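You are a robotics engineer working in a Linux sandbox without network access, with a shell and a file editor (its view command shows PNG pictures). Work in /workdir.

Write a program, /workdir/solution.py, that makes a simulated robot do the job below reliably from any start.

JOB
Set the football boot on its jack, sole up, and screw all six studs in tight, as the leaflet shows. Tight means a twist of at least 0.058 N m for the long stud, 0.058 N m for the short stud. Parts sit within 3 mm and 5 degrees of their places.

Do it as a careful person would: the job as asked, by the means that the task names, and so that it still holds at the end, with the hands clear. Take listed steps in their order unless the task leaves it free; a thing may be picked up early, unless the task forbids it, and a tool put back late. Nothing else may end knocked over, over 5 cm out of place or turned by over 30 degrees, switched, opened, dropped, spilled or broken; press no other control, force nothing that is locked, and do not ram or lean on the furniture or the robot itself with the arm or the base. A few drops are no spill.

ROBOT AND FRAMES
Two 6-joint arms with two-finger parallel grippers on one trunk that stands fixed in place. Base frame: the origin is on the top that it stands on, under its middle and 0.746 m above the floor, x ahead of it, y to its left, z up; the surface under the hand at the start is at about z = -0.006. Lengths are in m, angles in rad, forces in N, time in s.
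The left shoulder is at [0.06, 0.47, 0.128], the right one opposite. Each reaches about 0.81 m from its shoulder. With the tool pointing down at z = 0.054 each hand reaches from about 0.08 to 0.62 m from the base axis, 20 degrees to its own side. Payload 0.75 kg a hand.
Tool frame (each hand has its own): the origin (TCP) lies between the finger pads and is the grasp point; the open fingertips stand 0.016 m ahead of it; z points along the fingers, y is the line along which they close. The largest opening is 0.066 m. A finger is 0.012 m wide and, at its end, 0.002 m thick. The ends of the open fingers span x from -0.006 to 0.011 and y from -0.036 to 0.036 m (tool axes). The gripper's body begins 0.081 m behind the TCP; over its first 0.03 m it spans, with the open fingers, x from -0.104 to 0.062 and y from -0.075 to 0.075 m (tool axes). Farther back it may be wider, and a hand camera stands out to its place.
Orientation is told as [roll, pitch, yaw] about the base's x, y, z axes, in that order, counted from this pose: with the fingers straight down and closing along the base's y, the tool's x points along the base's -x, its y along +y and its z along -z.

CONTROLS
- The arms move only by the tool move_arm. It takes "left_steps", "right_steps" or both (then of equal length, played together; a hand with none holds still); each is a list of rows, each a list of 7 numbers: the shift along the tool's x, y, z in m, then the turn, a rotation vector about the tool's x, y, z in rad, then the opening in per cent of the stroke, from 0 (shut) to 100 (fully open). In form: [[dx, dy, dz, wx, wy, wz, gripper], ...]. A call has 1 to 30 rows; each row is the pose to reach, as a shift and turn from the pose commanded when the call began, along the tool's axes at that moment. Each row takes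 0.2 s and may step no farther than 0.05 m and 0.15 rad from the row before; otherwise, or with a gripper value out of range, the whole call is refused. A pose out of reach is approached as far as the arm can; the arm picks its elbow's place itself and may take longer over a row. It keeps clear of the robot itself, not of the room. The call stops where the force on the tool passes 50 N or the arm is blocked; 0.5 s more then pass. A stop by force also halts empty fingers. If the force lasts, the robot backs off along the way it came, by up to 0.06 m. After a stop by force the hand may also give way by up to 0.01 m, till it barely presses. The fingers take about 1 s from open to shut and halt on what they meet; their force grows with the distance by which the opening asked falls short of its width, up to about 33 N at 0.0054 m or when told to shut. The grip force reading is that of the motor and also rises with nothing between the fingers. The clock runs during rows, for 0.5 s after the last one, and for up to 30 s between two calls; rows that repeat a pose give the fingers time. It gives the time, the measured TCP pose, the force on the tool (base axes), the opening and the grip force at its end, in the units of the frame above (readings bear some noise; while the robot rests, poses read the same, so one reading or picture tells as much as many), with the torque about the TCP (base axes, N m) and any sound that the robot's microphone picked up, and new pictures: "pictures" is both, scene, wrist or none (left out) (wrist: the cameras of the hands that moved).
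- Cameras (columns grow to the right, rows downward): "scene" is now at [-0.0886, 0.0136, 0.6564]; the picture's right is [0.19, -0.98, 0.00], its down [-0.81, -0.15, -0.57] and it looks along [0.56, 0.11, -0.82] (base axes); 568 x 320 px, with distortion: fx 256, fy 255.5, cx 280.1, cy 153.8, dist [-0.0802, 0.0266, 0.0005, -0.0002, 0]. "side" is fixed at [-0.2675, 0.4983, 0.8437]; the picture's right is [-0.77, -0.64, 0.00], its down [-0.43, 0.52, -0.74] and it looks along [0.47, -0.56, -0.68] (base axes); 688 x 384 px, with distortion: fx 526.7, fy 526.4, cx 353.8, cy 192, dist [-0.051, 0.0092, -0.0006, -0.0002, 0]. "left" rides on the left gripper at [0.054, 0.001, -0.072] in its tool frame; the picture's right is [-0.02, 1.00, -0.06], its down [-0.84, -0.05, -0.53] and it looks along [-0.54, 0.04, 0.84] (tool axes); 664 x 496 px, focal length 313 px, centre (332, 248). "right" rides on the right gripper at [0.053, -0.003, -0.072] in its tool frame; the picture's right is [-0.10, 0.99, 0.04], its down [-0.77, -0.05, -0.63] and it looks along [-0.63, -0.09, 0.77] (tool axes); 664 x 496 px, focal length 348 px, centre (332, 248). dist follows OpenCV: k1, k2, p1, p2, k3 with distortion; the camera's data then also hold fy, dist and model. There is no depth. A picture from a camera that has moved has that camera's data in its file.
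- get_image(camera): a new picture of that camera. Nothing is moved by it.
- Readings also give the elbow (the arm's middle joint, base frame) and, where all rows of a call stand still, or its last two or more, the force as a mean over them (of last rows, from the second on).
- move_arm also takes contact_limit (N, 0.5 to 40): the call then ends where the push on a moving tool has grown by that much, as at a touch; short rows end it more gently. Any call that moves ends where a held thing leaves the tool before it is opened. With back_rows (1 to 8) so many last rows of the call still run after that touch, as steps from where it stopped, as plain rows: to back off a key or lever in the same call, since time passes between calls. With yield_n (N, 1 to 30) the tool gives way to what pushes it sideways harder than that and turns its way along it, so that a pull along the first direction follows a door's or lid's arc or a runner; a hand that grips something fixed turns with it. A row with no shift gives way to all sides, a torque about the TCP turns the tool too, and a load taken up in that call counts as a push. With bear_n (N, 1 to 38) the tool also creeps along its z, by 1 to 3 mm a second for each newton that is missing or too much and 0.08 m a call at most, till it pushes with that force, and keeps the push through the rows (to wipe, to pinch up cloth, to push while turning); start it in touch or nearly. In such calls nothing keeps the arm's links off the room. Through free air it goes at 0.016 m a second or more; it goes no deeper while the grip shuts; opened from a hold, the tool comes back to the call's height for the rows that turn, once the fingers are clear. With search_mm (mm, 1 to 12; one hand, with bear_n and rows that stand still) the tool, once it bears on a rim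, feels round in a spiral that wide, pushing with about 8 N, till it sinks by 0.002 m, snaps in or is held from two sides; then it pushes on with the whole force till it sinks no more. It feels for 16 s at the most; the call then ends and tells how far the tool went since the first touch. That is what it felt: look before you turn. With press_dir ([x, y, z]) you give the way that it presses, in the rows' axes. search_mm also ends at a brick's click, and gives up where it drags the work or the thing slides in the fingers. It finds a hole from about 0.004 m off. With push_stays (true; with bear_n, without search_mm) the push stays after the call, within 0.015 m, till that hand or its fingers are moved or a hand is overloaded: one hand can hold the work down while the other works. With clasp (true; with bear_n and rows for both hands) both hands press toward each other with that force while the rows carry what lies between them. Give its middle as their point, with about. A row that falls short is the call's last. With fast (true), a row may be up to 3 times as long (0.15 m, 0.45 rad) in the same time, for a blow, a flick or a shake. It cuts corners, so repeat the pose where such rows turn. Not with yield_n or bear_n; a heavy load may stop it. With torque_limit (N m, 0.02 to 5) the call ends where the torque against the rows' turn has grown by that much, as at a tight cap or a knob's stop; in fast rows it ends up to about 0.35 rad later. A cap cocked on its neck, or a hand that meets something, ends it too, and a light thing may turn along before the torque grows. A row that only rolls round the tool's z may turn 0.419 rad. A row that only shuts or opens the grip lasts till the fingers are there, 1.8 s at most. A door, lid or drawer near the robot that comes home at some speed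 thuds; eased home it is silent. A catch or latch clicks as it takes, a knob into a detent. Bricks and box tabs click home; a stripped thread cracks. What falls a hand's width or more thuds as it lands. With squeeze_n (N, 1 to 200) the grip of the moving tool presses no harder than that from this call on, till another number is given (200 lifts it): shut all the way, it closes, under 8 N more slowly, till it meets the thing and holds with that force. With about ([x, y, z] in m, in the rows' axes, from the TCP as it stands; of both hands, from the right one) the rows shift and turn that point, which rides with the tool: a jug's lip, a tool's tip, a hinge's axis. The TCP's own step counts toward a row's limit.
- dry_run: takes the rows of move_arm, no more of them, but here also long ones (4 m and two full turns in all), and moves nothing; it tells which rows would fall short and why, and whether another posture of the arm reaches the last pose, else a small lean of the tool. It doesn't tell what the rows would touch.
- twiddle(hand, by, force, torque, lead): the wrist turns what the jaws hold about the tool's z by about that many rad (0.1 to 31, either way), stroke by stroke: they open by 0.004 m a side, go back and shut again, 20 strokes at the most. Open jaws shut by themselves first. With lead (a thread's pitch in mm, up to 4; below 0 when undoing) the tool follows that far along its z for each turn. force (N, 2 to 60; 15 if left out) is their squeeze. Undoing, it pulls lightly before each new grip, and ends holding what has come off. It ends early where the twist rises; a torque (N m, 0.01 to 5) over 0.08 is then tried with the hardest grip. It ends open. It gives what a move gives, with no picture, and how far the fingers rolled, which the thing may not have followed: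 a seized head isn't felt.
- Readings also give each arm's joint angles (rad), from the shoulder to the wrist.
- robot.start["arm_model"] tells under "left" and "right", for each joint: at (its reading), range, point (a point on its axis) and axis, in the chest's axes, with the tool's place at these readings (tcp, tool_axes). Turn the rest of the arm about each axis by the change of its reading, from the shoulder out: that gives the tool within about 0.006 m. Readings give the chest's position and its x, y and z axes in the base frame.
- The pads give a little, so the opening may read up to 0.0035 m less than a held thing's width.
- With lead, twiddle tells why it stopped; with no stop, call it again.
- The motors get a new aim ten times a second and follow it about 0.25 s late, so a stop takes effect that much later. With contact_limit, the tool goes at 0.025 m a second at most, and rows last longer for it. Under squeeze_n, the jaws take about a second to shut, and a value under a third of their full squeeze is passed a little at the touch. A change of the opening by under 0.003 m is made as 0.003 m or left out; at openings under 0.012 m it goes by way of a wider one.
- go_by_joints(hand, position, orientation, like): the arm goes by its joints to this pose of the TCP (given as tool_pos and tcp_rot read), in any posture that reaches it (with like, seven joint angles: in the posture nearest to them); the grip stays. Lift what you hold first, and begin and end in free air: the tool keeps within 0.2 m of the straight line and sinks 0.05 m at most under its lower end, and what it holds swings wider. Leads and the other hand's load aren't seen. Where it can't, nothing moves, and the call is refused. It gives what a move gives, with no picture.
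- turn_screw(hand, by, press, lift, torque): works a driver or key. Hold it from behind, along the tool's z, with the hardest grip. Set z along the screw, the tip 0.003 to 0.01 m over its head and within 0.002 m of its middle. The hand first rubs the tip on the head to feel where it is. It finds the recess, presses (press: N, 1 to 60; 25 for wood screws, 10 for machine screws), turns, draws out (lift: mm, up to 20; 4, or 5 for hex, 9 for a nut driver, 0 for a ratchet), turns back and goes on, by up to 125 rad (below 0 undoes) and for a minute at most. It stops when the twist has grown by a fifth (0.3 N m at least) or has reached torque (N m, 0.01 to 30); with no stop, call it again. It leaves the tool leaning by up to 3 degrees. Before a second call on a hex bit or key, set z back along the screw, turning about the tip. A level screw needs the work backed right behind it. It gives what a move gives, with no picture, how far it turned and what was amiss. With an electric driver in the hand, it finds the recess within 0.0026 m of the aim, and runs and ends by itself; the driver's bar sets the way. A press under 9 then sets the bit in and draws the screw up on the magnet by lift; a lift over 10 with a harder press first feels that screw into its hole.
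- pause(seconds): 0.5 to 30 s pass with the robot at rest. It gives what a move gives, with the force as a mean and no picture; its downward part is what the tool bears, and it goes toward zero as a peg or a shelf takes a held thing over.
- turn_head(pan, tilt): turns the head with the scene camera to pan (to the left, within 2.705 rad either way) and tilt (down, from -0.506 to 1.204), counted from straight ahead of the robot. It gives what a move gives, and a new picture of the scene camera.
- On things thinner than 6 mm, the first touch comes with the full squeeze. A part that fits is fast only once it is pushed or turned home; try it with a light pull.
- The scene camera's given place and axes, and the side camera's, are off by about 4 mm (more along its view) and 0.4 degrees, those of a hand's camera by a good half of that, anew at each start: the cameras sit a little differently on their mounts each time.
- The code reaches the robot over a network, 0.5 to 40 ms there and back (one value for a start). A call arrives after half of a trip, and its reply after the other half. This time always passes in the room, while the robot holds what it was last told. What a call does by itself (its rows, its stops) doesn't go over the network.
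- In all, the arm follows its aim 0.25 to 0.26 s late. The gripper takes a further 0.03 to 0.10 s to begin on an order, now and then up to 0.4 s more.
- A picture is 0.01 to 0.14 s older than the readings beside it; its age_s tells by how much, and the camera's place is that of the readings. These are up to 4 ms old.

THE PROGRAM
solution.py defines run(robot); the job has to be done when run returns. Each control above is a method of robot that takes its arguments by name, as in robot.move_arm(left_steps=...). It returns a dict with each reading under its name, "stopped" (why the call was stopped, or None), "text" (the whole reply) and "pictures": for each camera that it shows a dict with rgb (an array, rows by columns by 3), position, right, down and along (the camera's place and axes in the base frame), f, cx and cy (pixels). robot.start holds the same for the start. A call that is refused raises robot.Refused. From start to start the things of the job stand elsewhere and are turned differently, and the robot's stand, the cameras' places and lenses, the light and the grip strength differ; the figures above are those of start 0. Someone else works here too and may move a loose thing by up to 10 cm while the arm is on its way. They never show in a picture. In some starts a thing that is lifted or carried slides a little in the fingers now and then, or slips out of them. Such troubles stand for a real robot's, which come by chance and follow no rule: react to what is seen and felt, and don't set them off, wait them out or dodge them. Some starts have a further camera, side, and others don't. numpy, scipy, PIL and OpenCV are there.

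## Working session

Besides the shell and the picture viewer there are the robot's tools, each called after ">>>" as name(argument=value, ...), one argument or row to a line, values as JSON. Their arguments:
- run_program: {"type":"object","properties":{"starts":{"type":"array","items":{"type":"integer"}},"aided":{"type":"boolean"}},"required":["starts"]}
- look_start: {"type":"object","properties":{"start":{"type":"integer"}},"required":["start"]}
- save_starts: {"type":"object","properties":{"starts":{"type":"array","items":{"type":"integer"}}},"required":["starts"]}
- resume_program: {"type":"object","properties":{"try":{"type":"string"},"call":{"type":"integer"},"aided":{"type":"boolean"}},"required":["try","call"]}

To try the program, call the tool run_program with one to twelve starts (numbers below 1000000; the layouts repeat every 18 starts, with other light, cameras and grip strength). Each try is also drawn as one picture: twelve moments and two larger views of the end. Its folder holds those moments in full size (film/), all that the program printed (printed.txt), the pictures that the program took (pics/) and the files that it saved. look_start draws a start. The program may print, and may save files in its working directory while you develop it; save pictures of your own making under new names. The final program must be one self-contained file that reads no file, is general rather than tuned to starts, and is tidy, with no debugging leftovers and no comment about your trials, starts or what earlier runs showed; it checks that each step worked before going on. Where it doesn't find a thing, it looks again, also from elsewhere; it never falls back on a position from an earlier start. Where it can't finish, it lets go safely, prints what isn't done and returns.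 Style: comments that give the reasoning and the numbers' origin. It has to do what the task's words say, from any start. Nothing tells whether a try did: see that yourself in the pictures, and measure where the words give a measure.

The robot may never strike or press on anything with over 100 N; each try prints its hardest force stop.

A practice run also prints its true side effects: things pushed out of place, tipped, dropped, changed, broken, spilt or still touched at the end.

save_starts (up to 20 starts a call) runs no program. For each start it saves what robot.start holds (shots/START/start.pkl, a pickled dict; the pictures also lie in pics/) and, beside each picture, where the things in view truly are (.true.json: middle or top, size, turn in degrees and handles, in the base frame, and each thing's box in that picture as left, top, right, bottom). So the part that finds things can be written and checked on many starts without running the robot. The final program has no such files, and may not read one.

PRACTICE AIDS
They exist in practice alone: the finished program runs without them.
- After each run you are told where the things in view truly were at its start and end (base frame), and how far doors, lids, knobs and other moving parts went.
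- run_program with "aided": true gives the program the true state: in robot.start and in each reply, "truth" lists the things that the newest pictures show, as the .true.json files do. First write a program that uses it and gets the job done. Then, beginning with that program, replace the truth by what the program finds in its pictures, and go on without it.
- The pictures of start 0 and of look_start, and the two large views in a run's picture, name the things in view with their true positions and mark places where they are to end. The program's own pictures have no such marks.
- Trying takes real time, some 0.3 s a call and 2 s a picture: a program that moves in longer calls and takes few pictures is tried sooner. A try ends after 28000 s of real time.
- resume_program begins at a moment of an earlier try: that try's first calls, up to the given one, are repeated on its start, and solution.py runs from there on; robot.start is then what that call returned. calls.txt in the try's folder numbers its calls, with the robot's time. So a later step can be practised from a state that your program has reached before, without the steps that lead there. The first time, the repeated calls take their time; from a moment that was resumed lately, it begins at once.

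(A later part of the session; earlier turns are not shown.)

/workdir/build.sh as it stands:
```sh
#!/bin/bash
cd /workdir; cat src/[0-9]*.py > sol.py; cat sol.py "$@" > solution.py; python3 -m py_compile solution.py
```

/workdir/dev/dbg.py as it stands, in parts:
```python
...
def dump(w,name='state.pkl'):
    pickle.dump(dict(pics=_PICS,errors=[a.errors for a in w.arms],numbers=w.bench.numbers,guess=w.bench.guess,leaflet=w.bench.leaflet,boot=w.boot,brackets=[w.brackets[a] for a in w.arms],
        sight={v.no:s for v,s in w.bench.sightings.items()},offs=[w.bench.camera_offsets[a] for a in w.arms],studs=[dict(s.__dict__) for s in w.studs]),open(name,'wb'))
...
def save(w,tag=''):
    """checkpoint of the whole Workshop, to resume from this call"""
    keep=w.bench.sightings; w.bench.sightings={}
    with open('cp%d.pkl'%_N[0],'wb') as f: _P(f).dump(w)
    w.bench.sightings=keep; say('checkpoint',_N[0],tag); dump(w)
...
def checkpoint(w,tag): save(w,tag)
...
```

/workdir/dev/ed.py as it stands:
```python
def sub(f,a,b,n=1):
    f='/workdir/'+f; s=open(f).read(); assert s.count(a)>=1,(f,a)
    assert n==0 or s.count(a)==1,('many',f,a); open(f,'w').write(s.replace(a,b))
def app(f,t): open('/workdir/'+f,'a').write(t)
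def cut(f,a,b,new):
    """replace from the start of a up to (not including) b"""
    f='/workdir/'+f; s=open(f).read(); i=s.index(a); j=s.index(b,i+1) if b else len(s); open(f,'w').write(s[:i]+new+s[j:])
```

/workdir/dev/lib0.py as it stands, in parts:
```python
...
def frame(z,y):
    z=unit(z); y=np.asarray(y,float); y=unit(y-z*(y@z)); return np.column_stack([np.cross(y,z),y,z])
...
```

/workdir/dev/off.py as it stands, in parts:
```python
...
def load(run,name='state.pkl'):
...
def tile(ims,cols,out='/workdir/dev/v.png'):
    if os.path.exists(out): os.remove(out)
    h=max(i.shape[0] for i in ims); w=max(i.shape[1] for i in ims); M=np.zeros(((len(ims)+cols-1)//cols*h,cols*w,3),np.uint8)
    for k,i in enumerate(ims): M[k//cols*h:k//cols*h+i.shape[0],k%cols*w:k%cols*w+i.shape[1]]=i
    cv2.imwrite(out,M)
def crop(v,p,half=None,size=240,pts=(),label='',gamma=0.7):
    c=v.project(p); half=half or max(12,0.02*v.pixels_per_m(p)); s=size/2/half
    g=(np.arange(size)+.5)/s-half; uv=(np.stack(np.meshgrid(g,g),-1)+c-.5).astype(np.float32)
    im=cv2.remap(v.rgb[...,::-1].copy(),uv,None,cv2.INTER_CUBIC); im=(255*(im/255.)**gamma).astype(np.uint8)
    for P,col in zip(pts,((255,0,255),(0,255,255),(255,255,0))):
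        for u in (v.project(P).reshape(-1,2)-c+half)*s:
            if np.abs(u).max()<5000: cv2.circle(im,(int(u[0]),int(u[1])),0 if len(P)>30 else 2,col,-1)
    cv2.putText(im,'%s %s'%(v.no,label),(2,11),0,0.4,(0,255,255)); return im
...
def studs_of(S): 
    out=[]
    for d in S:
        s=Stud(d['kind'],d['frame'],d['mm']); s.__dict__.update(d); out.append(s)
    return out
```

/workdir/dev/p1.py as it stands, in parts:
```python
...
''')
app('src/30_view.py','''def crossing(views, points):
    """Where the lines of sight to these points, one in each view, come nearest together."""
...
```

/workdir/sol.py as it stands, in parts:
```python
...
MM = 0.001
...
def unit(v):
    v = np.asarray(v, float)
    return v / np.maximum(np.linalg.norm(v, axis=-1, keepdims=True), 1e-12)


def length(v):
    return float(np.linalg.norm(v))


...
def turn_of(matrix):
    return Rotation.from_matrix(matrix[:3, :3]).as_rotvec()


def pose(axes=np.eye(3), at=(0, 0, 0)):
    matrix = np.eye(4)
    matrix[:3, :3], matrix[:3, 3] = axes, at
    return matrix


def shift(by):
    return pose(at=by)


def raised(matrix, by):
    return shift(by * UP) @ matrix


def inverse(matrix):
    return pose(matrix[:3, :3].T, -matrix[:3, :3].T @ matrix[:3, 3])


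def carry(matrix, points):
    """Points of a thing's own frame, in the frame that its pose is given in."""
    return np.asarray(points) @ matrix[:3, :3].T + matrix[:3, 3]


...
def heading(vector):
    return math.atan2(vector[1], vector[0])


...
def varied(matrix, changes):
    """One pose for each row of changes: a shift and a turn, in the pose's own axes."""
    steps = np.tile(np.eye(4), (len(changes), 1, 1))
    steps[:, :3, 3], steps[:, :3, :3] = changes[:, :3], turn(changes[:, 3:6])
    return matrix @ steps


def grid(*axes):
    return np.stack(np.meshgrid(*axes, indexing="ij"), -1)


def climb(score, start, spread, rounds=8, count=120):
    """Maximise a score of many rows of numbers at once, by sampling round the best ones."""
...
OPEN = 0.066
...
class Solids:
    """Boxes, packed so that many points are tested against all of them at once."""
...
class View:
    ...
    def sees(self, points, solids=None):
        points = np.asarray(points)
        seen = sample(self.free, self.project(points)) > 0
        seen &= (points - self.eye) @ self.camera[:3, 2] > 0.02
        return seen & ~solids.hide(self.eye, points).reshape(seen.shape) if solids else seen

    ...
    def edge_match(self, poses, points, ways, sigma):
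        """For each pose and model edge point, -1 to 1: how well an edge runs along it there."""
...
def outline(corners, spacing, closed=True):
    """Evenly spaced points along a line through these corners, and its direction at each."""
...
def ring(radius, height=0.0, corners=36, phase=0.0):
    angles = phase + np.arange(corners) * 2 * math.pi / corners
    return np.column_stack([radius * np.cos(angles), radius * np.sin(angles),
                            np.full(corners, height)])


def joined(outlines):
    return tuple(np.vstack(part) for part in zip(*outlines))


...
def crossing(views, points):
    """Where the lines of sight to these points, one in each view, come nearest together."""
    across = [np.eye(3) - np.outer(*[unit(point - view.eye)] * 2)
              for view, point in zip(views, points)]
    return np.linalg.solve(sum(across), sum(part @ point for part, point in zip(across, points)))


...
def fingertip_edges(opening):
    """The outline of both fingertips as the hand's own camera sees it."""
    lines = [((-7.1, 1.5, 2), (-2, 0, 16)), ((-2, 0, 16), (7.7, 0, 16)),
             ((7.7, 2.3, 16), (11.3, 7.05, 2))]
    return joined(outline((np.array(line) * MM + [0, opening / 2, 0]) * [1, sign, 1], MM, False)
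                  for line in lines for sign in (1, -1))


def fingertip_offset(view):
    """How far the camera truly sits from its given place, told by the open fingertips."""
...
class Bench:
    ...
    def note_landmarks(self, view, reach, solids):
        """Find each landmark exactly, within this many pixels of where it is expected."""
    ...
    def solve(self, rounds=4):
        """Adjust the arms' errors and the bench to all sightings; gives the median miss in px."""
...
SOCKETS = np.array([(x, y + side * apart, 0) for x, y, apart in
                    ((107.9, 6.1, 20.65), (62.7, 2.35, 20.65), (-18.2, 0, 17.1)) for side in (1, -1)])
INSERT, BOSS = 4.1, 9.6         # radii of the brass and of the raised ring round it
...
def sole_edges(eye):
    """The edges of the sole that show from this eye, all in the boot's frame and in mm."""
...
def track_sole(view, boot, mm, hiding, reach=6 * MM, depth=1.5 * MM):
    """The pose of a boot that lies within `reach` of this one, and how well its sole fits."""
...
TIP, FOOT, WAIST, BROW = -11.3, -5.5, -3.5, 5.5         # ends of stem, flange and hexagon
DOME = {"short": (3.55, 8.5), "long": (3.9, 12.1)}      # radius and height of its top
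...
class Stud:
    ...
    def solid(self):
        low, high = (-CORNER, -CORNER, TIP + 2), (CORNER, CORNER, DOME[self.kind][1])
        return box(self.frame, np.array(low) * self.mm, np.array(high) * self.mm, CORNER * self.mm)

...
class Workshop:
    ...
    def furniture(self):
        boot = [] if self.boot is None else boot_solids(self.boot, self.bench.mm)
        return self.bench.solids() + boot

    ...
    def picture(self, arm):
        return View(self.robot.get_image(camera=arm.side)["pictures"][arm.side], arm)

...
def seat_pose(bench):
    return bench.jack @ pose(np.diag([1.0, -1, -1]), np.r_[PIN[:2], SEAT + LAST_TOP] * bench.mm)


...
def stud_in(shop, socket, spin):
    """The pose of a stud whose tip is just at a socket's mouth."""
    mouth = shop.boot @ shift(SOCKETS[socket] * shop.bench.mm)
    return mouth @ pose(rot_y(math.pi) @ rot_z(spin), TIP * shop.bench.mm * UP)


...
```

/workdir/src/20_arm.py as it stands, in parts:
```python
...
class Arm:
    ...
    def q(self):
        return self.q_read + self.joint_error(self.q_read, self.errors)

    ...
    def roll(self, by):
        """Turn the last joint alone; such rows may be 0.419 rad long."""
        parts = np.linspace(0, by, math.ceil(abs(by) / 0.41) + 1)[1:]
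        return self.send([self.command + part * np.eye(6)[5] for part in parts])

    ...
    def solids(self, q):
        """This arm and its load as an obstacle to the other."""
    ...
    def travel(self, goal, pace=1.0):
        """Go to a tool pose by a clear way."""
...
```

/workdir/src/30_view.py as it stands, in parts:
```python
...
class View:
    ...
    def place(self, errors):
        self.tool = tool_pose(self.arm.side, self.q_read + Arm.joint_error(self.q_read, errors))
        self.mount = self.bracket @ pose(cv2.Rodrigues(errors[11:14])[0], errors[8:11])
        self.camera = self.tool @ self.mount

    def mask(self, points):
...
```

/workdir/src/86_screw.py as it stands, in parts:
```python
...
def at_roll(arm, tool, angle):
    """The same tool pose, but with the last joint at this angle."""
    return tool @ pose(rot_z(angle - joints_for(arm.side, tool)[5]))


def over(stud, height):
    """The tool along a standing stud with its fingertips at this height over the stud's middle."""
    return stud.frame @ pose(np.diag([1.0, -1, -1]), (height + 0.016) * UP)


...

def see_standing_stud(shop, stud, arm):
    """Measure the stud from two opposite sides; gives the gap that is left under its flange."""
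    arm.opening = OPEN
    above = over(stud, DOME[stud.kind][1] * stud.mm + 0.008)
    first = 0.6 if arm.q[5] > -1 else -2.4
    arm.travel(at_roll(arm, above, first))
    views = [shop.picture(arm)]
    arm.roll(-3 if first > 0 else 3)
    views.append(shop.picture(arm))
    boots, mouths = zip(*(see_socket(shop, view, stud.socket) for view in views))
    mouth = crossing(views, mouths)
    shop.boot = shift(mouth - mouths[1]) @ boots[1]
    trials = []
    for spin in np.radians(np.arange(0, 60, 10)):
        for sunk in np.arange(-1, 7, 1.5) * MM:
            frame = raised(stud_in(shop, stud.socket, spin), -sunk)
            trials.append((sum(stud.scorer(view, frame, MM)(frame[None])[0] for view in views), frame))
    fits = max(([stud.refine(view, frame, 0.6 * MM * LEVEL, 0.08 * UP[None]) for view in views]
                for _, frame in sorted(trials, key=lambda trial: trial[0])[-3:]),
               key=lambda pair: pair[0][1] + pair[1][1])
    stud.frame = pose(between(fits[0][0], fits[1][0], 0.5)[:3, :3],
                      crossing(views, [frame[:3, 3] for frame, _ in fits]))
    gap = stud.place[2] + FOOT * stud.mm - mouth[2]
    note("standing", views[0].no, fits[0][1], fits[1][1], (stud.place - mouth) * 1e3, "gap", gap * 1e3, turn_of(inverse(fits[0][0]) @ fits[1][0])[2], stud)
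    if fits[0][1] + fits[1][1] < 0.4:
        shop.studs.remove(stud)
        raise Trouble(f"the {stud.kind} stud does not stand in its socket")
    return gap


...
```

View /workdir/dev/v.png

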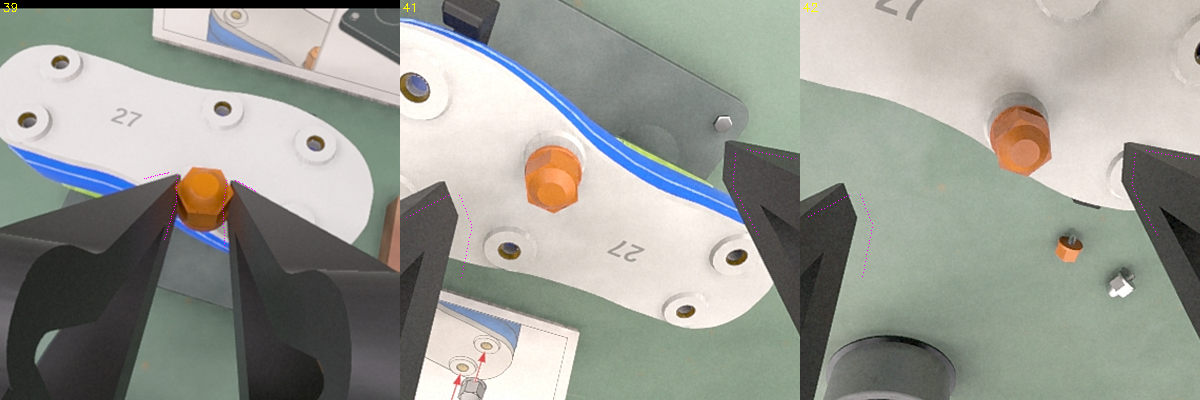

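```bash
cd /workdir/dev && cat > t24.py <<'EOF'
from off import *
w,V,S=load('026_start8'); a=w.left
for k in (9,14,38,39,40,41,42,43,44,45,46):
    v=V[k]; d=inverse(w.brackets[a])@v.bracket; print(k,(v.bracket-w.brackets[a])[:3,3]*1e3,turn_of(d)*1e3,'%.1f'%(v.width*1e3),fingertip_offset(v)*1e3 if v.width>.05 else '',v.q_read,S['pics'][k]['pic'].get('age_s'))
EOF
python3 t24.py
```

```text
9 [ 0.21 -0.18  0.13] [-0.82 -1.59 -1.65] 65.9 [ 1.97  0.73 -1.33] [-0.94  0.2   1.46 -0.41  1.25  0.19] 0.04
14 [ 0.31 -0.31  0.32] [-3.64 -0.5  -1.45] 65.9 [ 2.05  0.72 -1.37] [-1.05 -0.08  1.75  0.01  0.77  1.83] 0.044
38 [0.4  0.03 0.07] [-1.3  -0.28 -1.17] 27.0  [-1.38  0.21  2.12  0.92  0.58 -1.62] 0.045
39 [-0.05  0.31  0.24] [-4.54 -2.41 -0.59] 14.8  [-1.54  0.7   1.08  0.95  1.52  1.32] 0.039
40 [ 0.13 -0.32 -0.11] [-4.12 -1.19 -1.4 ] 14.8  [-1.48  0.53  1.45  1.07  1.14  1.29] 0.025
41 [8.95 4.05 1.21] [ 63.68 -46.73 232.24] 65.9 [-4.37 -1.04  2.19] [1.11 0.43 1.22 0.07 1.51 0.65] 0.04
42 [9.2  3.85 0.58] [ 61.36 -47.68 229.62] 65.9 [-4.45 -0.74  3.08] [ 1.11  0.44  1.21  0.06  1.51 -2.34] 0.04
43 [9.36 4.01 0.83] [ 63.33 -48.43 232.7 ] 65.5 [-4.92 -0.86  3.03] [1.06 0.44 1.23 0.09 1.49 0.62] 0.041
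44 [9.29 3.57 0.84] [ 61.66 -47.71 230.41] 65.5 [-4.73 -0.46  3.12] [ 1.06  0.44  1.23  0.09  1.49 -2.38] 0.051
45 [9.35 3.95 1.03] [ 63.64 -47.53 230.92] 65.9 [-4.99 -0.87  2.88] [1.07 0.42 1.26 0.09 1.48 0.62] 0.044
46 [9.28 3.79 1.19] [ 59.99 -45.6  229.8 ] 65.9 [-4.65 -0.9   2.94] [ 1.07  0.42  1.26  0.08  1.48 -2.38] 0.021
```

```bash
cd /workdir/dev && cat > t24.py <<'EOF'
from off import *
w,V,S=load('026_start8'); a=w.right; print(np.array(S['offs'][1])*1e3)
ims=[]
for k in (5,42):
    v=V[k]; edges, tool = fingertip_edges(v.width), v.camera @ inverse(v.bracket)
    def score(o,sigma=.7): return v.edge_match(varied(tool,np.column_stack([o,0*o])),*edges,sigma).mean(1)
    O=grid(*[np.arange(-8,8.1,.5)*MM]*3).reshape(-1,3); sc=score(O,1.); b,f=climb(score,O[np.argmax(sc)],[.3*MM]*3); o=-fingertip_offset(v); print(k,-b*1e3,f,-o*1e3,score(o[None]))
    for sg in (-1,1): ims.append(crop(v,carry(tool,[0,sg*.034,.012]),half=50,size=280,pts=[carry(tool,edges[0]+o),carry(tool,edges[0]+b)]))
tile(ims,4)
EOF
python3 t24.py
```

```text
[[-5.24 -1.07  2.75]
 [-4.77 -0.7   3.05]
 [-4.73 -0.65  2.71]
 [-4.99 -0.91  3.04]
 [-4.6  -0.66  3.09]
 [-4.94 -0.71  3.24]]
5 [-4.73 -0.65  2.72] 0.758926878678496 [-4.72 -0.65  2.71] [0.76]
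42 [-4.45 -0.74  3.07] 0.8111052661437531 [-4.46 -0.74  3.07] [0.81]
```

View /workdir/dev/v.png

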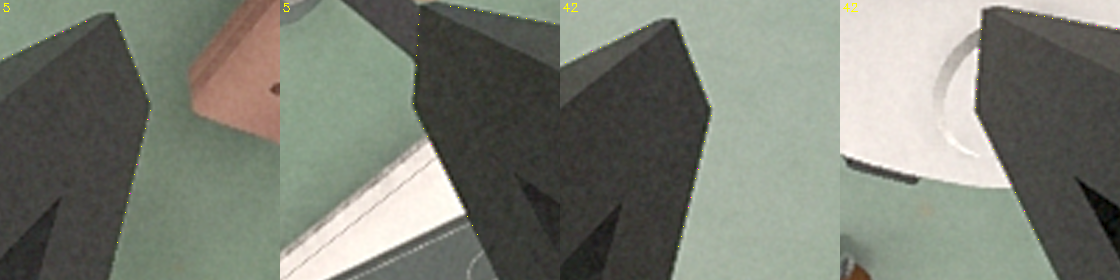

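```bash
cd /workdir && cat > /tmp/e.py <<'EOF'
import sys; sys.path.insert(0,'/workdir/dev')
from ed import *
sub('src/30_view.py','''        self.mount = self.bracket @ pose(cv2.Rodrigues(errors[11:14])[0], errors[8:11])
        self.camera = self.tool @ self.mount
''','''        self.camera = self.tool @ pose(cv2.Rodrigues(errors[11:14])[0] @ self.bracket[:3, :3],
                                       errors[8:11] + self.bracket[:3, 3])
''')
EOF
grep -n "\.mount\b" src/*.py; cat > dev/t25.py <<'EOF'
from off import *
import glob,multiprocessing as mp
cv2.setNumThreads(1)
def resolve(run):
    w,V,S=load(run); b=w.bench; w.boot=V[5].boot; m=b.solve(6)
    for reach in (6,2):
        for v in list(b.sightings): b.note_landmarks(v,reach,Solids(w.furniture()))
        m=b.solve(6)
    for v in V:
        if v.arm: v.place(v.arm.errors)
    return w,V,S,m
def one(r):
    w,V,S,m=resolve(r[8:]); b=w.bench; tb=[t for t in V[2].truth if 'boot' in t['name']][0]
    print(r[17:],'miss %.2f s%.3f/%.3f z%.1f/%.0f'%(m,b.numbers[4],tb['size'][0]/.182,b.table*1e3,tb['foot_top_z'][0]*1e3),*['| %s'%np.round(a.errors[[6,7,11,12,13]]*1e3,1) for a in w.arms],b.numbers[6:]*1e3,flush=True)
if __name__=='__main__':
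    with mp.Pool(2) as p: p.map(one,sorted(glob.glob('../runs/026_*')))
EOF
cd dev; python3 t25.py | cut -c1-36; cd ..; python3 /tmp/e.py && ./build.sh dev/dbg.py; cd dev; python3 t25.py
```

```text
src/30_view.py:43:        self.mount = self.bracket @ pose(cv2.Rodrigues(errors[11:14])[0], errors[8:11])
src/30_view.py:44:        self.camera = self.tool @ self.mount
2 miss 0.16 s0.971/0.967 z-4.5/-4 | 
0 miss 0.15 s0.998/1.000 z-7.8/-6 | 
24 miss 0.15 s0.941/0.945 z-7.9/-9 |
1 miss 0.14 s0.939/0.945 z-8.9/-9 | 
29 miss 0.12 s0.957/0.962 z-9.8/-8 |
32 miss 0.20 s0.992/1.000 z-6.6/-5 |
3 miss 0.13 s0.959/0.962 z-3.9/-3 | 
4 miss 0.12 s1.019/1.016 z-4.8/-3 | 
5 miss 0.16 s1.010/1.016 z1.6/0 | [-
8 miss 0.24 s0.961/0.956 z-4.6/-2 | 
7 miss 0.13 s0.943/0.945 z-6.9/-6 | 
9 miss 0.13 s0.983/0.984 z-0.4/-1 | 
2 miss 0.16 s0.969/0.967 z-4.2/-4 | [-9.9  0.1  2.8  0.4 -0.3] | [  5.5 -13.2  -4.   -1.   -0.1] [1.47 1.4 ]
0 miss 0.13 s0.996/1.000 z-7.8/-6 | [-5.1 -3.9  2.7 -2.1 -0.3] | [-3.9 -3.5 -5.9  0.3 -0.8] [0.98 1.18]
24 miss 0.11 s0.941/0.945 z-8.4/-9 | [ 1.4  1.7 -2.6  2.4  0. ] | [ 0.4 -1.2  1.5 -2.1  1. ] [ 0.72 -1.09]
1 miss 0.10 s0.943/0.945 z-9.4/-9 | [-2.8 -1.3  1.3  7.  -0.7] | [ 4.8  0.7 -2.3  1.4  0.2] [0.96 0.08]
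29 miss 0.11 s0.956/0.962 z-9.5/-8 | [-6.   4.6 -3.6 -0.7  0.1] | [ 5.3 -0.   2.1  2.  -0.1] [1.28 0.99]
32 miss 0.17 s0.994/1.000 z-7.3/-5 | [-6.1  4.   1.8  0.  -0.4] | [ 6.4 -0.9  5.7  1.6  0. ] [ 0.85 -0.46]
3 miss 0.10 s0.959/0.962 z-3.6/-3 | [ 3.8 -0.8 -0.4 -2.8 -0.1] | [-2.3 -1.8 -1.8 -0.7 -0. ] [ 0.47 -1.82]
4 miss 0.12 s1.019/1.016 z-5.1/-3 | [-0.1 -1.5 -1.7  0.9 -0. ] | [-1.1 -9.6  5.7  1.5 -0. ] [0.7  0.69]
5 miss 0.11 s1.013/1.016 z0.7/0 | [-2.1  3.   2.6  0.9 -0.5] | [ 2.5 -8.   4.1 -0.8 -0.5] [ 0.71 -1.3 ]
8 miss 0.17 s0.957/0.956 z-3.4/-2 | [-4.3 -3.9 -0.2  1.7  0.3] | [ 7.3 -5.5 -2.9  2.3  0.7] [0.66 0.49]
7 miss 0.09 s0.940/0.945 z-7.6/-6 | [ 0.3 -0.2 -0.3  1.9  0.3] | [ 5.7  1.4 -1.5  1.1  0.5] [1.07 1.48]
9 miss 0.12 s0.981/0.984 z0.3/-1 | [ 6.9  0.2 -1.9 -0.   0.2] | [1.1 5.  3.4 1.9 0.7] [0.92 0.34]
```

```bash
cd /workdir
cd dev; cat > t26.py <<'EOF'
from t25 import *
def one(r):
    w,V,S,m=resolve(r[8:]); b=w.bench; seat=seat_pose(b); out=[]; single={'left':[],'right':[]}; cross={'left':[],'right':[]}; B={}
    for v in V:
        if any(n[0]=='socket' for n in v.note):
            hid=Solids(b.solids()+[s.solid() for s in studs_of(v.studs)])
            boot,fit=track_sole(v,seat,b.mm,hid,reach=.008); boot,fit=track_sole(v,boot,b.mm,hid,reach=.001); B[v.no]=boot; v.edge_maps={}
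            single[v.arm.side].append(np.r_[carry(inverse(seat)@boot,[0,0,0])*1e3,math.degrees(turn_of(inverse(seat)@boot)[2])])
            n=[n for n in v.note if n[0]=='standing']
            if n:
                k=n[0][-1]['socket']; ms=[carry(B[j],SOCKETS[k]*b.mm) for j in (v.no-1,v.no)]; c=crossing(V[v.no-1:v.no+1],ms); cross[v.arm.side].append([(c[2]-seat[2,3])*1e3,(np.mean(ms,0)[2]-seat[2,3])*1e3])
    print(r[17:],*['%s %s sd%s z %s'%(s[0],np.round(np.mean(single[s],0),1),np.round(np.std(single[s],0),1),np.round(np.mean(cross[s],0),1) if cross[s] else '') for s in single if single[s]],flush=True)
if __name__=='__main__':
    with mp.Pool(2) as p: p.map(one,sorted(glob.glob('../runs/026_*')),1)
EOF
python3 t26.py
```

```text
29
7multiprocessing.pool.RemoteTraceback: 
"""
Traceback (most recent call last):
  File "/workdir/dev/t26.py", line 11, in one
    k=n[0][-1]['socket']; ms=[carry(B[j],SOCKETS[k]*b.mm) for j in (v.no-1,v.no)]; c=crossing(V[v.no-1:v.no+1],ms); cross[v.arm.side].append([(c[2]-seat[2,3])*1e3,(np.mean(ms,0)[2]-seat[2,3])*1e3])
                                    ~^^^
KeyError: 36
"""

The above exception was the direct cause of the following exception:

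Traceback (most recent call last):
  File "/workdir/dev/t26.py", line 14, in <module>
    with mp.Pool(2) as p: p.map(one,sorted(glob.glob('../runs/026_*')),1)
                          ~~~~~^^^^^^^^^^^^^^^^^^^^^^^^^^^^^^^^^^^^^^^^^^
KeyError: 36
```

```bash
cd /workdir/dev; sed -i "s/if any(n\[0\]=='socket' for n in v.note):/if any(n[0]=='socket' for n in v.note) or any(n[0]=='standing' for u in V[v.no+1:v.no+2] for n in u.note):/" t26.py; python3 t26.py
```

```text
1 l [-1.3 -1.2  0.1  0.4] sd[0.9 1.4 0.6 0.7] z [1.8 0.1] r [-1.4 -0.7  0.   0.7] sd[0.2 0.7 0.5 0.6] z [ 0.5 -0.1]
0 l [-1.1 -0.9 -0.2  0.9] sd[0.9 0.7 0.4 0.9] z [1.8 0.2] r [-1.1 -1.4  0.4  0.6] sd[0.5 1.1 0.8 1. ] z [-0.5 -0.3]
2 l [-1.7 -0.2 -0.8  1. ] sd[0.5 0.6 0.1 0.5] z [1.8 0.7] r [-0.5 -1.6  0.2  0.9] sd[0.5 0.8 0.4 0.9] z [ 0.8 -0. ]
29
24 l [-0.4  0.3 -0.1  0.6] sd[0.7 0.7 0.5 1. ] z [2.1 0.2] r [-1.8 -0.7  0.2  1.3] sd[0.5 0.7 0.5 0.4] z [ 0.  -0.4]
3 l [-0.7 -0.2  0.2  1. ] sd[0.  0.7 0.2 0.6] z  r [-1.3 -1.4 -0.7  0.9] sd[0.5 0.9 0.6 0.9] z [1.8 0.9]
32 l [-0.6 -0.9 -0.6  1. ] sd[1.  1.  0.5 0.9] z [2.6 0.9] r [-1.7 -4.3 -0.8 -0.1] sd[0.9 1.9 1.3 1.3] z [2.4 1.5]
4 l [-0.7 -1.  -0.4  1.3] sd[0.8 0.6 0.5 0.4] z [2.3 0.6] r [-1.3 -1.6 -0.3  0.8] sd[0.8 1.5 1.  1. ] z [0.5 0. ]
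7
5 l [-1.  -0.4 -0.1  0.7] sd[0.7 0.8 0.5 1.1] z [0.9 0.1] r [-1.8 -0.6  0.2  0.1] sd[0.3 1.  0.7 1. ] z [ 0.8 -0.3]
8 l [-1.7 -1.6  0.6  1.1] sd[0.1 0.  0.  0.1] z  r [-0.7 -1.7  0.3  1.4] sd[0.2 1.  0.2 0.4] z [ 1.  -0.3]
9 l [-1.3 -0.5  0.8  1.2] sd[0.6 0.4 0.2 0.9] z [ 0.9 -0.7] r [-1.4 -1.1  0.2  0.8] sd[0.5 1.4 0.7 0.8] z [ 0.8 -0.2]
```

```bash
cd /workdir/runs; f() { awk -v a=$2 -v b=$3 '$1>=a && $1<=b' 026_start$1/log.txt | grep -v "checkpoint\|socket " | sed 's/ sag\[.*//; s/the commanded pose.*//' | awk '/  step/{printf " %s/%s",$5,$6; s=1; next} {if(s)print ""; s=0; print substr($0,1,4) substr($0,10,140)}'; }; f 5 405 432; echo; f 5 468 610; echo; f 24 755 863
```

```text
 408 regrip [-1.13  0.37 -0.06] [ 0.59 -0.05 -0.32] w14.7 g7 F[0.2 4.  0.9] T[-0.05 -0.01  0.07] 
 413 regrip [-0.27 -0.55  0.53] [ 0.37  0.94 -0.6 ] w14.7 g7 F[ 0.6 -0.4 -0.3] T[ 0.17 -0.11 -0.01] 
 417 regrip [ 0.04 -0.67  0.02] [-0.13  0.83 -0.82] w14.5 g9 F[ 1.7  4.7 -0.5] T[-0.06  0.01  0.12] 
 424 regrip [-0.19 -0.15 -1.78] [0.58 0.45 1.79] w14.8 g17 F[0.3 3.  0.3] T[-0.05  0.03 -0.06] 
 14.2/0.18 14.5/0.23
 427    ! move_arm ['stopped in row 1 (right hand): the held thing left the tool; 
 429 TROUBLE the fingers came off a stud while turning it

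 474 standing 64 0.530 0.531 [ 0.11 -0.11  9.55] gap 3.993 0.022 est y95 t0 | truth ('short', [0.25, 0.016, 0.121], -54.0, 0)
 478 regrip [ 0.41 -0.81  0.43] [-0.19  0.5  -2.85] w14.7 g7 F[3.2 8.4 0.8] T[-0.09 -0.02  0.  ] 
 484 regrip [ 0.15 -0.05 -0.33] [-1.08 -0.4   1.17] w14.5 g8 F[-4.6 -9.1  0.1] T[ 0.09 -0.08  0.04] 
 491 regrip [-0.75  0.38 -1.39] [0.83 0.41 1.3 ] w14.8 g7 F[1.5 3.4 1.9] T[-0.1  -0.04 -0.03] 
 498 regrip [ 1.03 -0.18  1.45] [-0.46 -0.11 -1.46] w14.8 g7 F[0.3 2.7 0.3] T[ 0.05 -0.1  -0.06] 
 502 regrip [1.04 0.52 0.06] [-0.86 -0.41 -0.06] w14.2 g18 F[ 1.6  3.2 -0.1] T[ 0.07 -0.05  0.12] 
 14.1/0.10 14.1/0.11 14.1/0.11 14.1/0.09 14.1/0.10 14.1/0.12 14.1/0.10 14.1/0.11 14.1/0.11 14.1/0.08 14.1/0.11 14.1/0.09 14.1/0.12 14.1/0.14 14.1/0.10 14.1/0.13 14.1/0.14 14.1/0.12 14.1/0.11 14.1/0.11 14.1/0.10 14.1/0.10
 528 regrip [-0.23 -0.77  0.37] [ 0.01  0.81 -0.38] w14.1 g18 F[0.9 6.4 0.6] T[ 0.01 -0.12  0.13] 
 14.1/0.11 14.1/0.07 14.1/0.11 14.1/0.09 14.1/0.10 14.1/0.10 14.1/0.08 14.1/0.09 14.1/0.10 14.1/0.11 14.1/0.11 14.1/0.10 14.1/0.14 14.1/0.11 14.1/0.13 14.1/0.09 14.1/0.12 14.1/0.12 14.1/0.09 14.1/0.16 14.1/0.09 14.1/0.10 14.1/0.10
 555 regrip [0.11 0.83 0.42] [ 0.32 -0.57 -0.3 ] w14.1 g18 F[3.7 9.7 3.2] T[-0.13  0.01  0.11] 
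 14.1/0.13 14.1/0.07 14.1/0.12 14.1/0.15 14.2/0.26 14.8/0.34
 564   readings [0.34 0.3  0.31 0.3 ] 0.106
 570 standing 66 0.466 0.442 [-0.46 -0.83  6.93] gap 1.377 0.048 est y107 t0 | truth ('short', [0.25, 0.016, 0.116], 18.0, 0)
 570 TROUBLE a short stud binds 1.4 mm above its seat
 574 standing 68 0.479 0.449 [-0.42 -0.94  7.37] gap 1.819 0.001 est y108 t0 | truth ('short', [0.25, 0.016, 0.116], 18.0, 0)
 579 regrip [-0.58 -0.4   0.51] [ 0.28 -0.25 -2.54] w14.6 g7 F[0.4 2.1 0. ] T[ 0.12 -0.18 -0.02] 
 580    ! move_arm ['stopped in row 5 (right hand): the held thing left the tool; 
 582 TROUBLE the fingers came off a stud while turning it
 586 standing 70 0.496 0.506 [ 0.4  -0.07  5.1 ] gap -0.451 0.005 est y109 t0 | truth ('short', [0.253, 0.017, 0.116], 20.0, 1)
 596 regrip [ 0.24  0.34 -0.37] [-0.11 -0.53  0.65] w14.1 g18 F[-5.1 -9.9 -0.3] T[ 0.11 -0.15 -0.02] 
 14.6/0.32 15.3/0.31
 601   readings [0.31 0.29 0.27 0.25] 0.237
 8.2/0.14
 605   readings [0.14 0.24 0.19 0.22] 0.246
 606    ! move_arm ['stopped in row 1 (right hand): the held thing left the tool; 
 608 TROUBLE the fingers came off a stud while turning it

 756 regrip [-0.79 -0.25  0.73] [ 0.54  0.5  -0.74] w13.8 g4 F[-1.4  1.5  0.5] T[0.03 0.07 0.12] 
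 761 regrip [-0.27 -0.35  0.73] [-0.46  0.5  -0.64] w13.2 g15 F[-2.5  2.  -0.1] T[-0.07 -0.01  0.06] 
 13.0/0.12 13.0/0.10 13.0/0.14 13.0/0.14 13.0/0.15 13.0/0.14 13.0/0.17 13.0/0.11 13.0/0.16 13.0/0.12 13.0/0.12 13.0/0.14 13.0/0.17 13.0/0.15 13.0/0.13 13.0/0.16 13.0/0.13 13.0/0.14 13.0/0.14 13.0/0.14 13.0/0.13 13.0/0.12 13.0/0.13
 787 regrip [-0.47  0.05  0.83] [ 0.14  0.   -0.83] w13.0 g18 F[-0.9  0.1  0.1] T[-0.01  0.02  0.17] 
 13.0/0.14 13.0/0.13 13.0/0.11 13.0/0.10 13.0/0.11 13.0/0.11 13.0/0.11 13.0/0.09 13.0/0.16 13.0/0.16 13.0/0.12 13.0/0.16 13.0/0.14 13.0/0.15 13.0/0.14 13.0/0.09 13.0/0.11 13.0/0.17 13.0/0.11 13.0/0.13 13.0/0.13 13.0/0.14 13.0/0.09
 816 regrip [ 0.14 -0.41  0.52] [-0.15 -0.   -0.41] w13.0 g18 F[-0.2 -1.3  4.1] T[0.06 0.16 0.02] 
 13.0/0.14 13.0/0.15 13.0/0.08 13.0/0.16 13.0/0.11 13.0/0.15 13.0/0.11 13.0/0.13 13.0/0.11 13.0/0.15 13.0/0.10 13.0/0.11 13.0/0.13 13.0/0.11 13.0/0.16 13.0/0.13 13.0/0.16 13.0/0.15 13.0/0.12
 840 regrip [-0.78  0.54  0.01] [ 0.86  0.39 -0.12] w13.2 g19 F[-1.5  2.4 -0.9] T[-0.05 -0.09  0.01] 
 13.0/0.11 13.0/0.09 13.0/0.08 13.0/0.14 13.0/0.13 13.0/0.14 13.0/0.13 13.0/0.15 13.0/0.12 13.0/0.11 13.0/0.13 13.0/0.11 13.0/0.11 13.0/0.15 13.0/0.14 13.0/0.10 13.0/0.14 13.0/0.13 13.0/0.14
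 861 TROUBLE a stud turns without getting tight
```

```bash
cd /workdir && cat > /tmp/e.py <<'EOF'
import sys; sys.path.insert(0,'/workdir/dev')
from ed import *
f='src/86_screw.py'
cut(f,"def see_standing_stud","    boots, mouths",'''def from_both_sides(shop, stud, arm):
    arm.opening = OPEN
    first = 0.6 if arm.q[5] > -1 else -2.4
    arm.travel(at_roll(arm, over(stud, DOME[stud.kind][1] * stud.mm + 0.008), first))
    view = shop.picture(arm)
    arm.roll(-3 if first > 0 else 3)
    return view, shop.picture(arm)


def see_standing_stud(shop, stud, views):
    """Measure the stud in two opposite views; gives the gap that is left under its flange."""
''')
sub(f,"see_standing_stud(shop, stud, arm)","see_standing_stud(shop, stud, from_both_sides(shop, stud, arm))",0)
EOF
python3 /tmp/e.py; ./build.sh dev/dbg.py; cd dev; cat > t27.py <<'EOF'
from t25 import *
def gen(r):
    w,V,S,m=resolve(r[8:]); b=w.bench; b.sightings={}; seat=seat_pose(b); out=[]; w.robot=None; seen=set()
    for a in w.arms: a.reply=None
    for v in V:
        n=[n for n in v.note if n[0]=='standing']
        if n:
            d=n[0][-1]; first=d['socket'] not in seen; seen.add(d['socket']); tight=any(x[0]=='TIGHT' for x in v.note)
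            if not(first or tight): continue
            t=min([t for t in v.truth if 'stud' in t['name']],key=lambda t:length(t['centre']-d['frame'][:3,3]))
            out.append((r[17:],w,V[v.no-1:v.no+1],d,tight,t))
    for v in V: v.edge_maps={}
    pickle.dump(out,open('/tmp/st_%s.pkl'%r[17:],'wb'))
def one(f):
    res=[]
    for run,w,views,d,tight,t in pickle.load(open(f,'rb')):
        N=[]; sol.note=lambda *a:N.append(a); w.studs=studs_of(views[0].studs); w.boot=seat_pose(w.bench)
        s=[s for s in w.studs if s.socket==d['socket']][0]; s.frame=raised(stud_in(w,s.socket,0),-.005*tight)
        try: gap=see_standing_stud(w,s,views)
        except Trouble as e: print(run,views[0].no,e); continue
        n=N[-1]; spin=(math.degrees(heading(s.frame[:3,0]))-t['yaw']+30)%60-30
        res.append((int(run),views[0].no,s.kind=='long',tight,gap/s.mm,N[0][2],N[1][2],n[2],n[3],length(n[4][:2]),(w.boot[2,3]-seat_pose(w.bench)[2,3])*1e3,s.socket))
        for v in views: v.edge_maps={}
    return res
if __name__=='__main__':
    with mp.Pool(2) as p:
        if not glob.glob('/tmp/st_*'): p.map(gen,sorted(glob.glob('../runs/026_*')),1)
        R=np.array(sum(p.map(one,sorted(glob.glob('/tmp/st_*')),1),[]))
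    for lo in (0,1):
        for ti in (0,1):
            r=R[(R[:,2]==lo)&(R[:,3]==ti)]; print('long',lo,'tight',ti,len(r),'gap',np.percentile(r[:,4],[0,10,50,90,100]),'sole',np.percentile(r[:,5:7],[0,10,50]),'stud',np.percentile(r[:,7:9],[0,10,50]),'off',np.percentile(r[:,9],[50,90,100]),'z',np.percentile(r[:,10],[0,50,100]))
            for x in r[(abs(r[:,4]-np.median(r[:,4]))>.7)|(r[:,9]>.9)]: print('   ',x)
EOF
python3 t27.py
```

```text
long 0 tight 0 37 gap [3.85 4.25 5.24 5.99 7.56] sole [0.57 0.61 0.68] stud [0.46 0.5  0.54] off [0.34 0.81 0.99] z [-1.04  1.17  2.57]
    [ 0.   61.    0.    0.    7.03  0.57  0.68  0.59  0.55  0.99 -1.04  0.  ]
    [ 1.   43.    0.    0.    5.99  0.58  0.61  0.48  0.54  0.61 -0.16  0.  ]
    [ 3.   57.    0.    0.    5.96  0.66  0.65  0.56  0.47  0.57  0.57  0.  ]
    [32.   68.    0.    0.    6.69  0.65  0.6   0.58  0.47  0.97  2.09  0.  ]
    [ 4.   35.    0.    0.    4.27  0.62  0.74  0.54  0.58  0.44  1.21  1.  ]
    [ 4.   42.    0.    0.    4.13  0.65  0.73  0.5   0.58  0.5   1.11  3.  ]
    [ 4.   56.    0.    0.    4.23  0.78  0.69  0.56  0.57  0.12  1.78  2.  ]
    [ 5.   40.    0.    0.    4.06  0.69  0.72  0.55  0.55  0.15  1.15  2.  ]
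    [ 5.   64.    0.    0.    3.85  0.71  0.68  0.53  0.53  0.27  1.21  1.  ]
    [ 9.   46.    0.    0.    6.    0.64  0.62  0.52  0.54  0.11  1.15  3.  ]
    [ 9.   60.    0.    0.    7.56  0.7   0.61  0.5   0.56  0.9  -0.42  0.  ]
long 0 tight 1 36 gap [-1.05 -0.91 -0.53  0.09  0.56] sole [0.57 0.62 0.68] stud [0.49 0.51 0.54] off [0.29 0.63 1.04] z [-1.93  1.2   2.83]
    [ 0.   63.    0.    1.    0.56  0.58  0.67  0.59  0.53  1.04 -1.93  0.  ]
    [ 4.   51.    0.    1.    0.42  0.61  0.64  0.56  0.53  0.76  0.49  0.  ]
long 1 tight 0 15 gap [4.36 5.35 5.75 6.21 6.36] sole [0.59 0.63 0.69] stud [0.3  0.35 0.41] off [0.32 0.55 0.78] z [0.72 2.3  3.33]
    [ 5.   83.    1.    0.    4.36  0.68  0.74  0.38  0.36  0.16  1.51  5.  ]
long 1 tight 1 15 gap [-0.39 -0.16  0.29  0.84  1.03] sole [0.61 0.64 0.69] stud [0.28 0.32 0.4 ] off [0.42 0.76 0.97] z [0.38 2.09 3.21]
    [ 1.   67.    1.    1.    1.03  0.62  0.73  0.42  0.38  0.52  2.23  4.  ]
    [ 4.   72.    1.    1.    0.44  0.71  0.66  0.44  0.3   0.97  2.09  4.  ]
```

```bash
cd /workdir/dev; cat > t28.py <<'EOF'
from t25 import *
def free(view,boot,mm,hiding,tilt):
    points,ways=sole_edges(carry(inverse(boot),view.eye)/mm); seen=view.sees(carry(boot,points*mm),hiding)
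    middle=points[seen].mean(0)*mm; frame,edges=boot@shift(middle),(points[seen]*mm-middle,ways[seen])
    ch=np.eye(6); ch[2,:3]=unit(carry(inverse(frame),view.eye))
    best,fit=climb(lambda r:view.edge_match(varied(frame,r@ch),*edges,1.).mean(1),np.zeros(6),[.15*MM,.15*MM,.7*MM,tilt,tilt,.003],14,100)
    return varied(frame,best[None]@ch)[0]@shift(-middle),fit
def local(view,boot,mm,hiding,k,R):
    eye=carry(inverse(boot),view.eye)/mm; points,ways=sole_edges(eye); near=np.linalg.norm(points-SOCKETS[k],axis=1); m=(near<R)&(near>10)
    p2,w2=outline(SOCKETS[k]+ring(BOSS,2),1); f=np.sum((p2-SOCKETS[k])[:,:2]*(eye-p2)[:,:2],1)>0
    points,ways=joined([(points[m],ways[m]),outline(SOCKETS[k]+ring(BOSS),1),(p2[f],w2[f])]); seen=view.sees(carry(boot,points*mm),hiding); ch=np.eye(6)[:2]
    best,fit=climb(lambda r:view.edge_match(varied(boot,r@ch),points[seen]*mm,ways[seen],1.).mean(1),np.zeros(2),[.4*MM]*2,6,60)
    return varied(boot,best[None]@ch)[0],fit
def one(f):
    res=[]
    for run,w,views,d,tight,t in pickle.load(open(f,'rb')):
        w.studs=studs_of(views[0].studs); w.boot=seat=seat_pose(w.bench); mm=w.bench.mm
        s=[s for s in w.studs if s.socket==d['socket']][0]; s.frame=raised(stud_in(w,s.socket,0),-.005*tight); k=s.socket
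        g0=see_standing_stud(w,s,views); hid=Solids(w.bench.solids()+[x.solid() for x in w.studs])
        B=[track_sole(v,w.boot,mm,hid) for v in views]; F=[free(v,b[0],mm,hid,.012) for v,b in zip(views,B)]; L=[local(v,b[0],mm,hid,k,25) for v,b in zip(views,F)]; L0=[local(v,b[0],mm,hid,k,0) for v,b in zip(views,F)]
        g=lambda X:(s.place[2]+FOOT*mm-crossing(views,[carry(b[0],SOCKETS[k]*mm) for b in X])[2])/mm
        res.append((int(run),views[0].no,s.kind=='long',tight,k,g(B),g(F),g(L),g(L0),B[0][1],F[0][1],*(turn_of(inverse(seat)@F[0][0])[:2]*1e3),*(turn_of(inverse(seat)@F[1][0])[:2]*1e3),np.mean([carry(b[0],SOCKETS[k]*mm)[2] for b in F])*1e3-seat[2,3]*1e3))
        for v in views: v.edge_maps={}
    return res
if __name__=='__main__':
    with mp.Pool(2) as p: R=np.array(sum(p.map(one,sorted(glob.glob('/tmp/st_*')),1),[]))
    np.save('/tmp/R.npy',R)
    for lo in (0,1):
        for ti in (0,1):
            r=R[(R[:,2]==lo)&(R[:,3]==ti)]; print('long',lo,'tight',ti,*[np.percentile(r[:,j],[0,10,50,90,100]) for j in (5,6,7,8)])
    print(R[:,9:].mean(0),R[:,9:].std(0),(R[:,11:13]-R[:,13:15]).std(0))
EOF
time python3 t28.py
```

```text
long 0 tight 0 [3.85 4.28 5.2  6.03 7.69] [4.07 4.31 5.36 6.06 7.6 ] [3.21 4.46 5.64 7.06 9.08] [2.77 4.3  5.81 7.8  8.56]
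long 0 tight 1 [-1.12 -0.87 -0.61  0.11  0.58] [-1.35 -0.76 -0.55  0.24  0.67] [-3.58 -3.35 -1.91  0.4   0.74] [-3.82 -3.64 -2.8  -0.42  1.38]
long 1 tight 0 [4.33 5.3  5.84 6.29 6.37] [4.02 5.   5.49 6.22 6.38] [3.78 4.74 6.15 7.32 7.7 ] [3.7  4.42 5.94 7.33 7.53]
long 1 tight 1 [-0.41 -0.21  0.28  0.83  0.99] [-0.42 -0.23  0.2   0.83  0.99] [-1.37 -0.66  0.59  2.56  2.64] [-1.45 -1.2   1.19  1.97  2.31]
[ 0.68  0.7   3.09 -1.79  1.   -2.47  0.27] [ 0.05  0.05 10.58  6.53  9.86  5.94  0.7 ] [11.86  9.05]
real	0m25.568s
user	0m46.910s
sys	0m1.069s
```

```bash
cd /workdir/dev; cat > t29.py <<'EOF'
import glob,numpy as np,sys
np.set_printoptions(precision=2,suppress=True,linewidth=200)
for r in sorted(glob.glob('../runs/%s_*'%sys.argv[1])):
    S=[];cur=[];tails=[]
    for l in open(r+'/log.txt'):
        p=l.split()
        if len(p)<3: continue
        if p[2]=='step': cur.append((float(p[4]),float(p[5])))
        elif p[2]=='readings' and cur: tails.append(' '.join('%.1f/%d'%(w,t*100) for w,t in cur[-4:])); S.append(np.array(cur[:-4]).reshape(-1,2)); cur=[]
    if S: print(r[17:],*['%d:%.0f+-%.0f<%.0f'%(len(s),s[:,1].mean()*100,s[:,1].std()*100,s[:,1].max()*100) for s in S if len(s)]); print('     ',' | '.join(tails[:4]))
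EOF
python3 t29.py 026; cd ../runs; grep -h -B4 "pulled" 026_start{2,24,32,5,9}/log.txt | grep "caught?\|pulled\|in hand" | sed 's/| truth/|/' | cut -c1-4,10-150
```

```text
0 45:10+-2<15 7:10+-2<13 43:12+-2<16 57:12+-2<16 23:16+-6<28 20:10+-2<14
      13.8/11 13.8/9 13.8/19 14.5/50 | 13.8/9 13.8/15 13.8/22 14.3/45 | 13.8/4 13.8/17 13.8/23 14.1/59 | 13.8/12 13.8/14 13.8/15 13.9/46
1 40:9+-2<13 25:13+-2<17 40:12+-2<16 51:9+-2<13 38:9+-2<14
      13.0/8 13.0/14 13.0/15 13.2/36 | 13.0/16 13.0/16 13.0/22 13.8/45 | 13.1/15 13.1/16 13.1/24 13.5/41 | 13.0/10 13.0/11 13.0/15 13.2/49
2 58:13+-7<29 27:12+-2<15 38:14+-6<25 57:15+-4<23
      13.3/26 13.3/22 13.3/28 13.7/41 | 13.3/13 13.3/18 13.3/18 14.4/36 | 13.3/17 13.3/21 13.3/27 14.0/25 | 13.3/18 13.3/22 13.3/28 13.7/44
24 63:13+-2<19 39:8+-2<14 61:13+-2<17 34:10+-2<15 82:13+-2<17
      13.0/12 13.0/16 13.0/14 13.2/34 | 13.0/11 13.0/14 13.0/28 14.0/26 | 13.0/9 13.0/15 13.0/17 13.2/40 | 13.0/9 13.0/23 13.2/26 14.0/39
3 15:13+-3<17 42:12+-2<16 43:13+-2<17 39:13+-2<19 31:12+-2<16 39:12+-2<17
      13.3/12 13.3/15 13.3/18 13.5/41 | 13.3/14 13.3/14 13.3/19 13.9/42 | 13.3/8 13.3/19 13.3/21 13.5/39 | 13.3/14 13.3/14 13.3/21 13.7/45
32 46:10+-2<17 50:9+-2<13 6:10+-3<15 42:10+-2<14 26:9+-2<14 36:9+-2<14
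      13.8/7 13.8/12 13.8/16 13.8/32 | 13.8/8 13.8/14 13.8/12 14.2/44 | 13.8/4 13.8/7 13.8/15 13.9/36 | 13.8/11 13.8/13 13.8/15 14.6/43
4 38:8+-1<11 43:9+-2<15 4:7+-2<8 39:9+-2<11 1:5+-0<5
      14.1/7 14.1/11 14.1/14 14.1/38 | 14.1/9 14.1/12 14.1/16 14.1/36 | 14.1/11 14.1/10 14.1/13 14.8/37 | 14.4/8 14.4/12 14.4/14 14.8/36
5 48:10+-3<17 31:11+-2<15 47:11+-2<16 37:12+-3<17 30:11+-3<17
      14.2/7 14.2/10 14.2/16 14.4/39 | 14.1/8 14.1/10 14.1/15 14.7/39 | 14.2/18 14.5/23 14.4/35 | 14.1/12 14.1/15 14.2/26 14.8/34
9 48:11+-3<17 44:10+-2<15 49:10+-3<16 54:10+-3<17 50:11+-3<16 24:10+-2<14
      13.5/12 13.5/14 13.5/14 14.3/28 | 13.5/9 13.5/15 13.5/27 14.6/26 | 13.5/8 13.5/12 13.5/14 13.8/32 | 13.5/10 13.5/11 13.5/15 14.6/31
 653 caught? [-5.75  2.5   0.42]
 655 in hand 65 0.287 0.263 [ 0.08 -0.3   0.13] [ 0.05 -0.02  0.24] est y118 t1 | ('long ', [0.256, 0.071, 0.121], -143.0, 1)
 655 pulled 5.941 [0.57 2.02 5.32]
 913 caught? [-1.69  0.89 -4.58]
 915 in hand 85 0.313 0.321 [-0.4  -0.18  0.07] [-0.08 -0.02  0.  ] est y-59 t0 | ('long ', [0.301, 0.102, 0.108], 10.0, 0)
 915 pulled 2.472 [-0.43 -0.31  0.3 ]
 461 caught? [-1.81 -0.64  0.61]
 463 in hand 65 0.454 0.460 [ 0.04  0.1  -0.09] [ 0.03  0.01 -0.01] est y92 t0 | ('short', [0.214, -0.058, 0.119], -178.0, 1)
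 463 pulled 5.816 [-0.26  1.28  1.92]
 558 caught? [-1.07  1.1  -2.61]
 560 in hand 75 0.368 0.365 [-0.1   0.04 -0.04] [ 0.    0.   -0.01] est y-83 t3 | ('short', [0.259, -0.019, 0.116], 128.0, 1)
 560 pulled 0.614 [-0.41 -0.02  0.3 ]
 465 caught? [ 2.23  0.94 -1.22]
 467 in hand 63 0.446 0.443 [-0.11 -0.39  0.31] [-0.01  0.    0.01] est y-142 t2 | ('short', [0.25, 0.016, 0.122], -55.0, 1)
 467 pulled 0.918 [-1.19 -0.24  0.74]
 136 caught? [-3.41  0.38  0.69]
 138 in hand 36 0.302 0.306 [ 0.19 -0.18  0.1 ] [ 0.01  0.   -0.03] est y37 t5 | ('short', [0.263, -0.044, 0.121], 127.0, 5)
 138 pulled 3.005 [-0.29 -0.82  2.61]
 677 caught? [-2.71  0.09  2.28]
 679 in hand 67 0.302 0.343 [ 0.08 -0.01 -0.03] [-0.04  0.02  0.01] est y122 t3 | ('long ', [0.284, 0.045, 0.121], 149.0, 3)
 679 pulled 1.477 [-0.36 -0.52  0.39]
```

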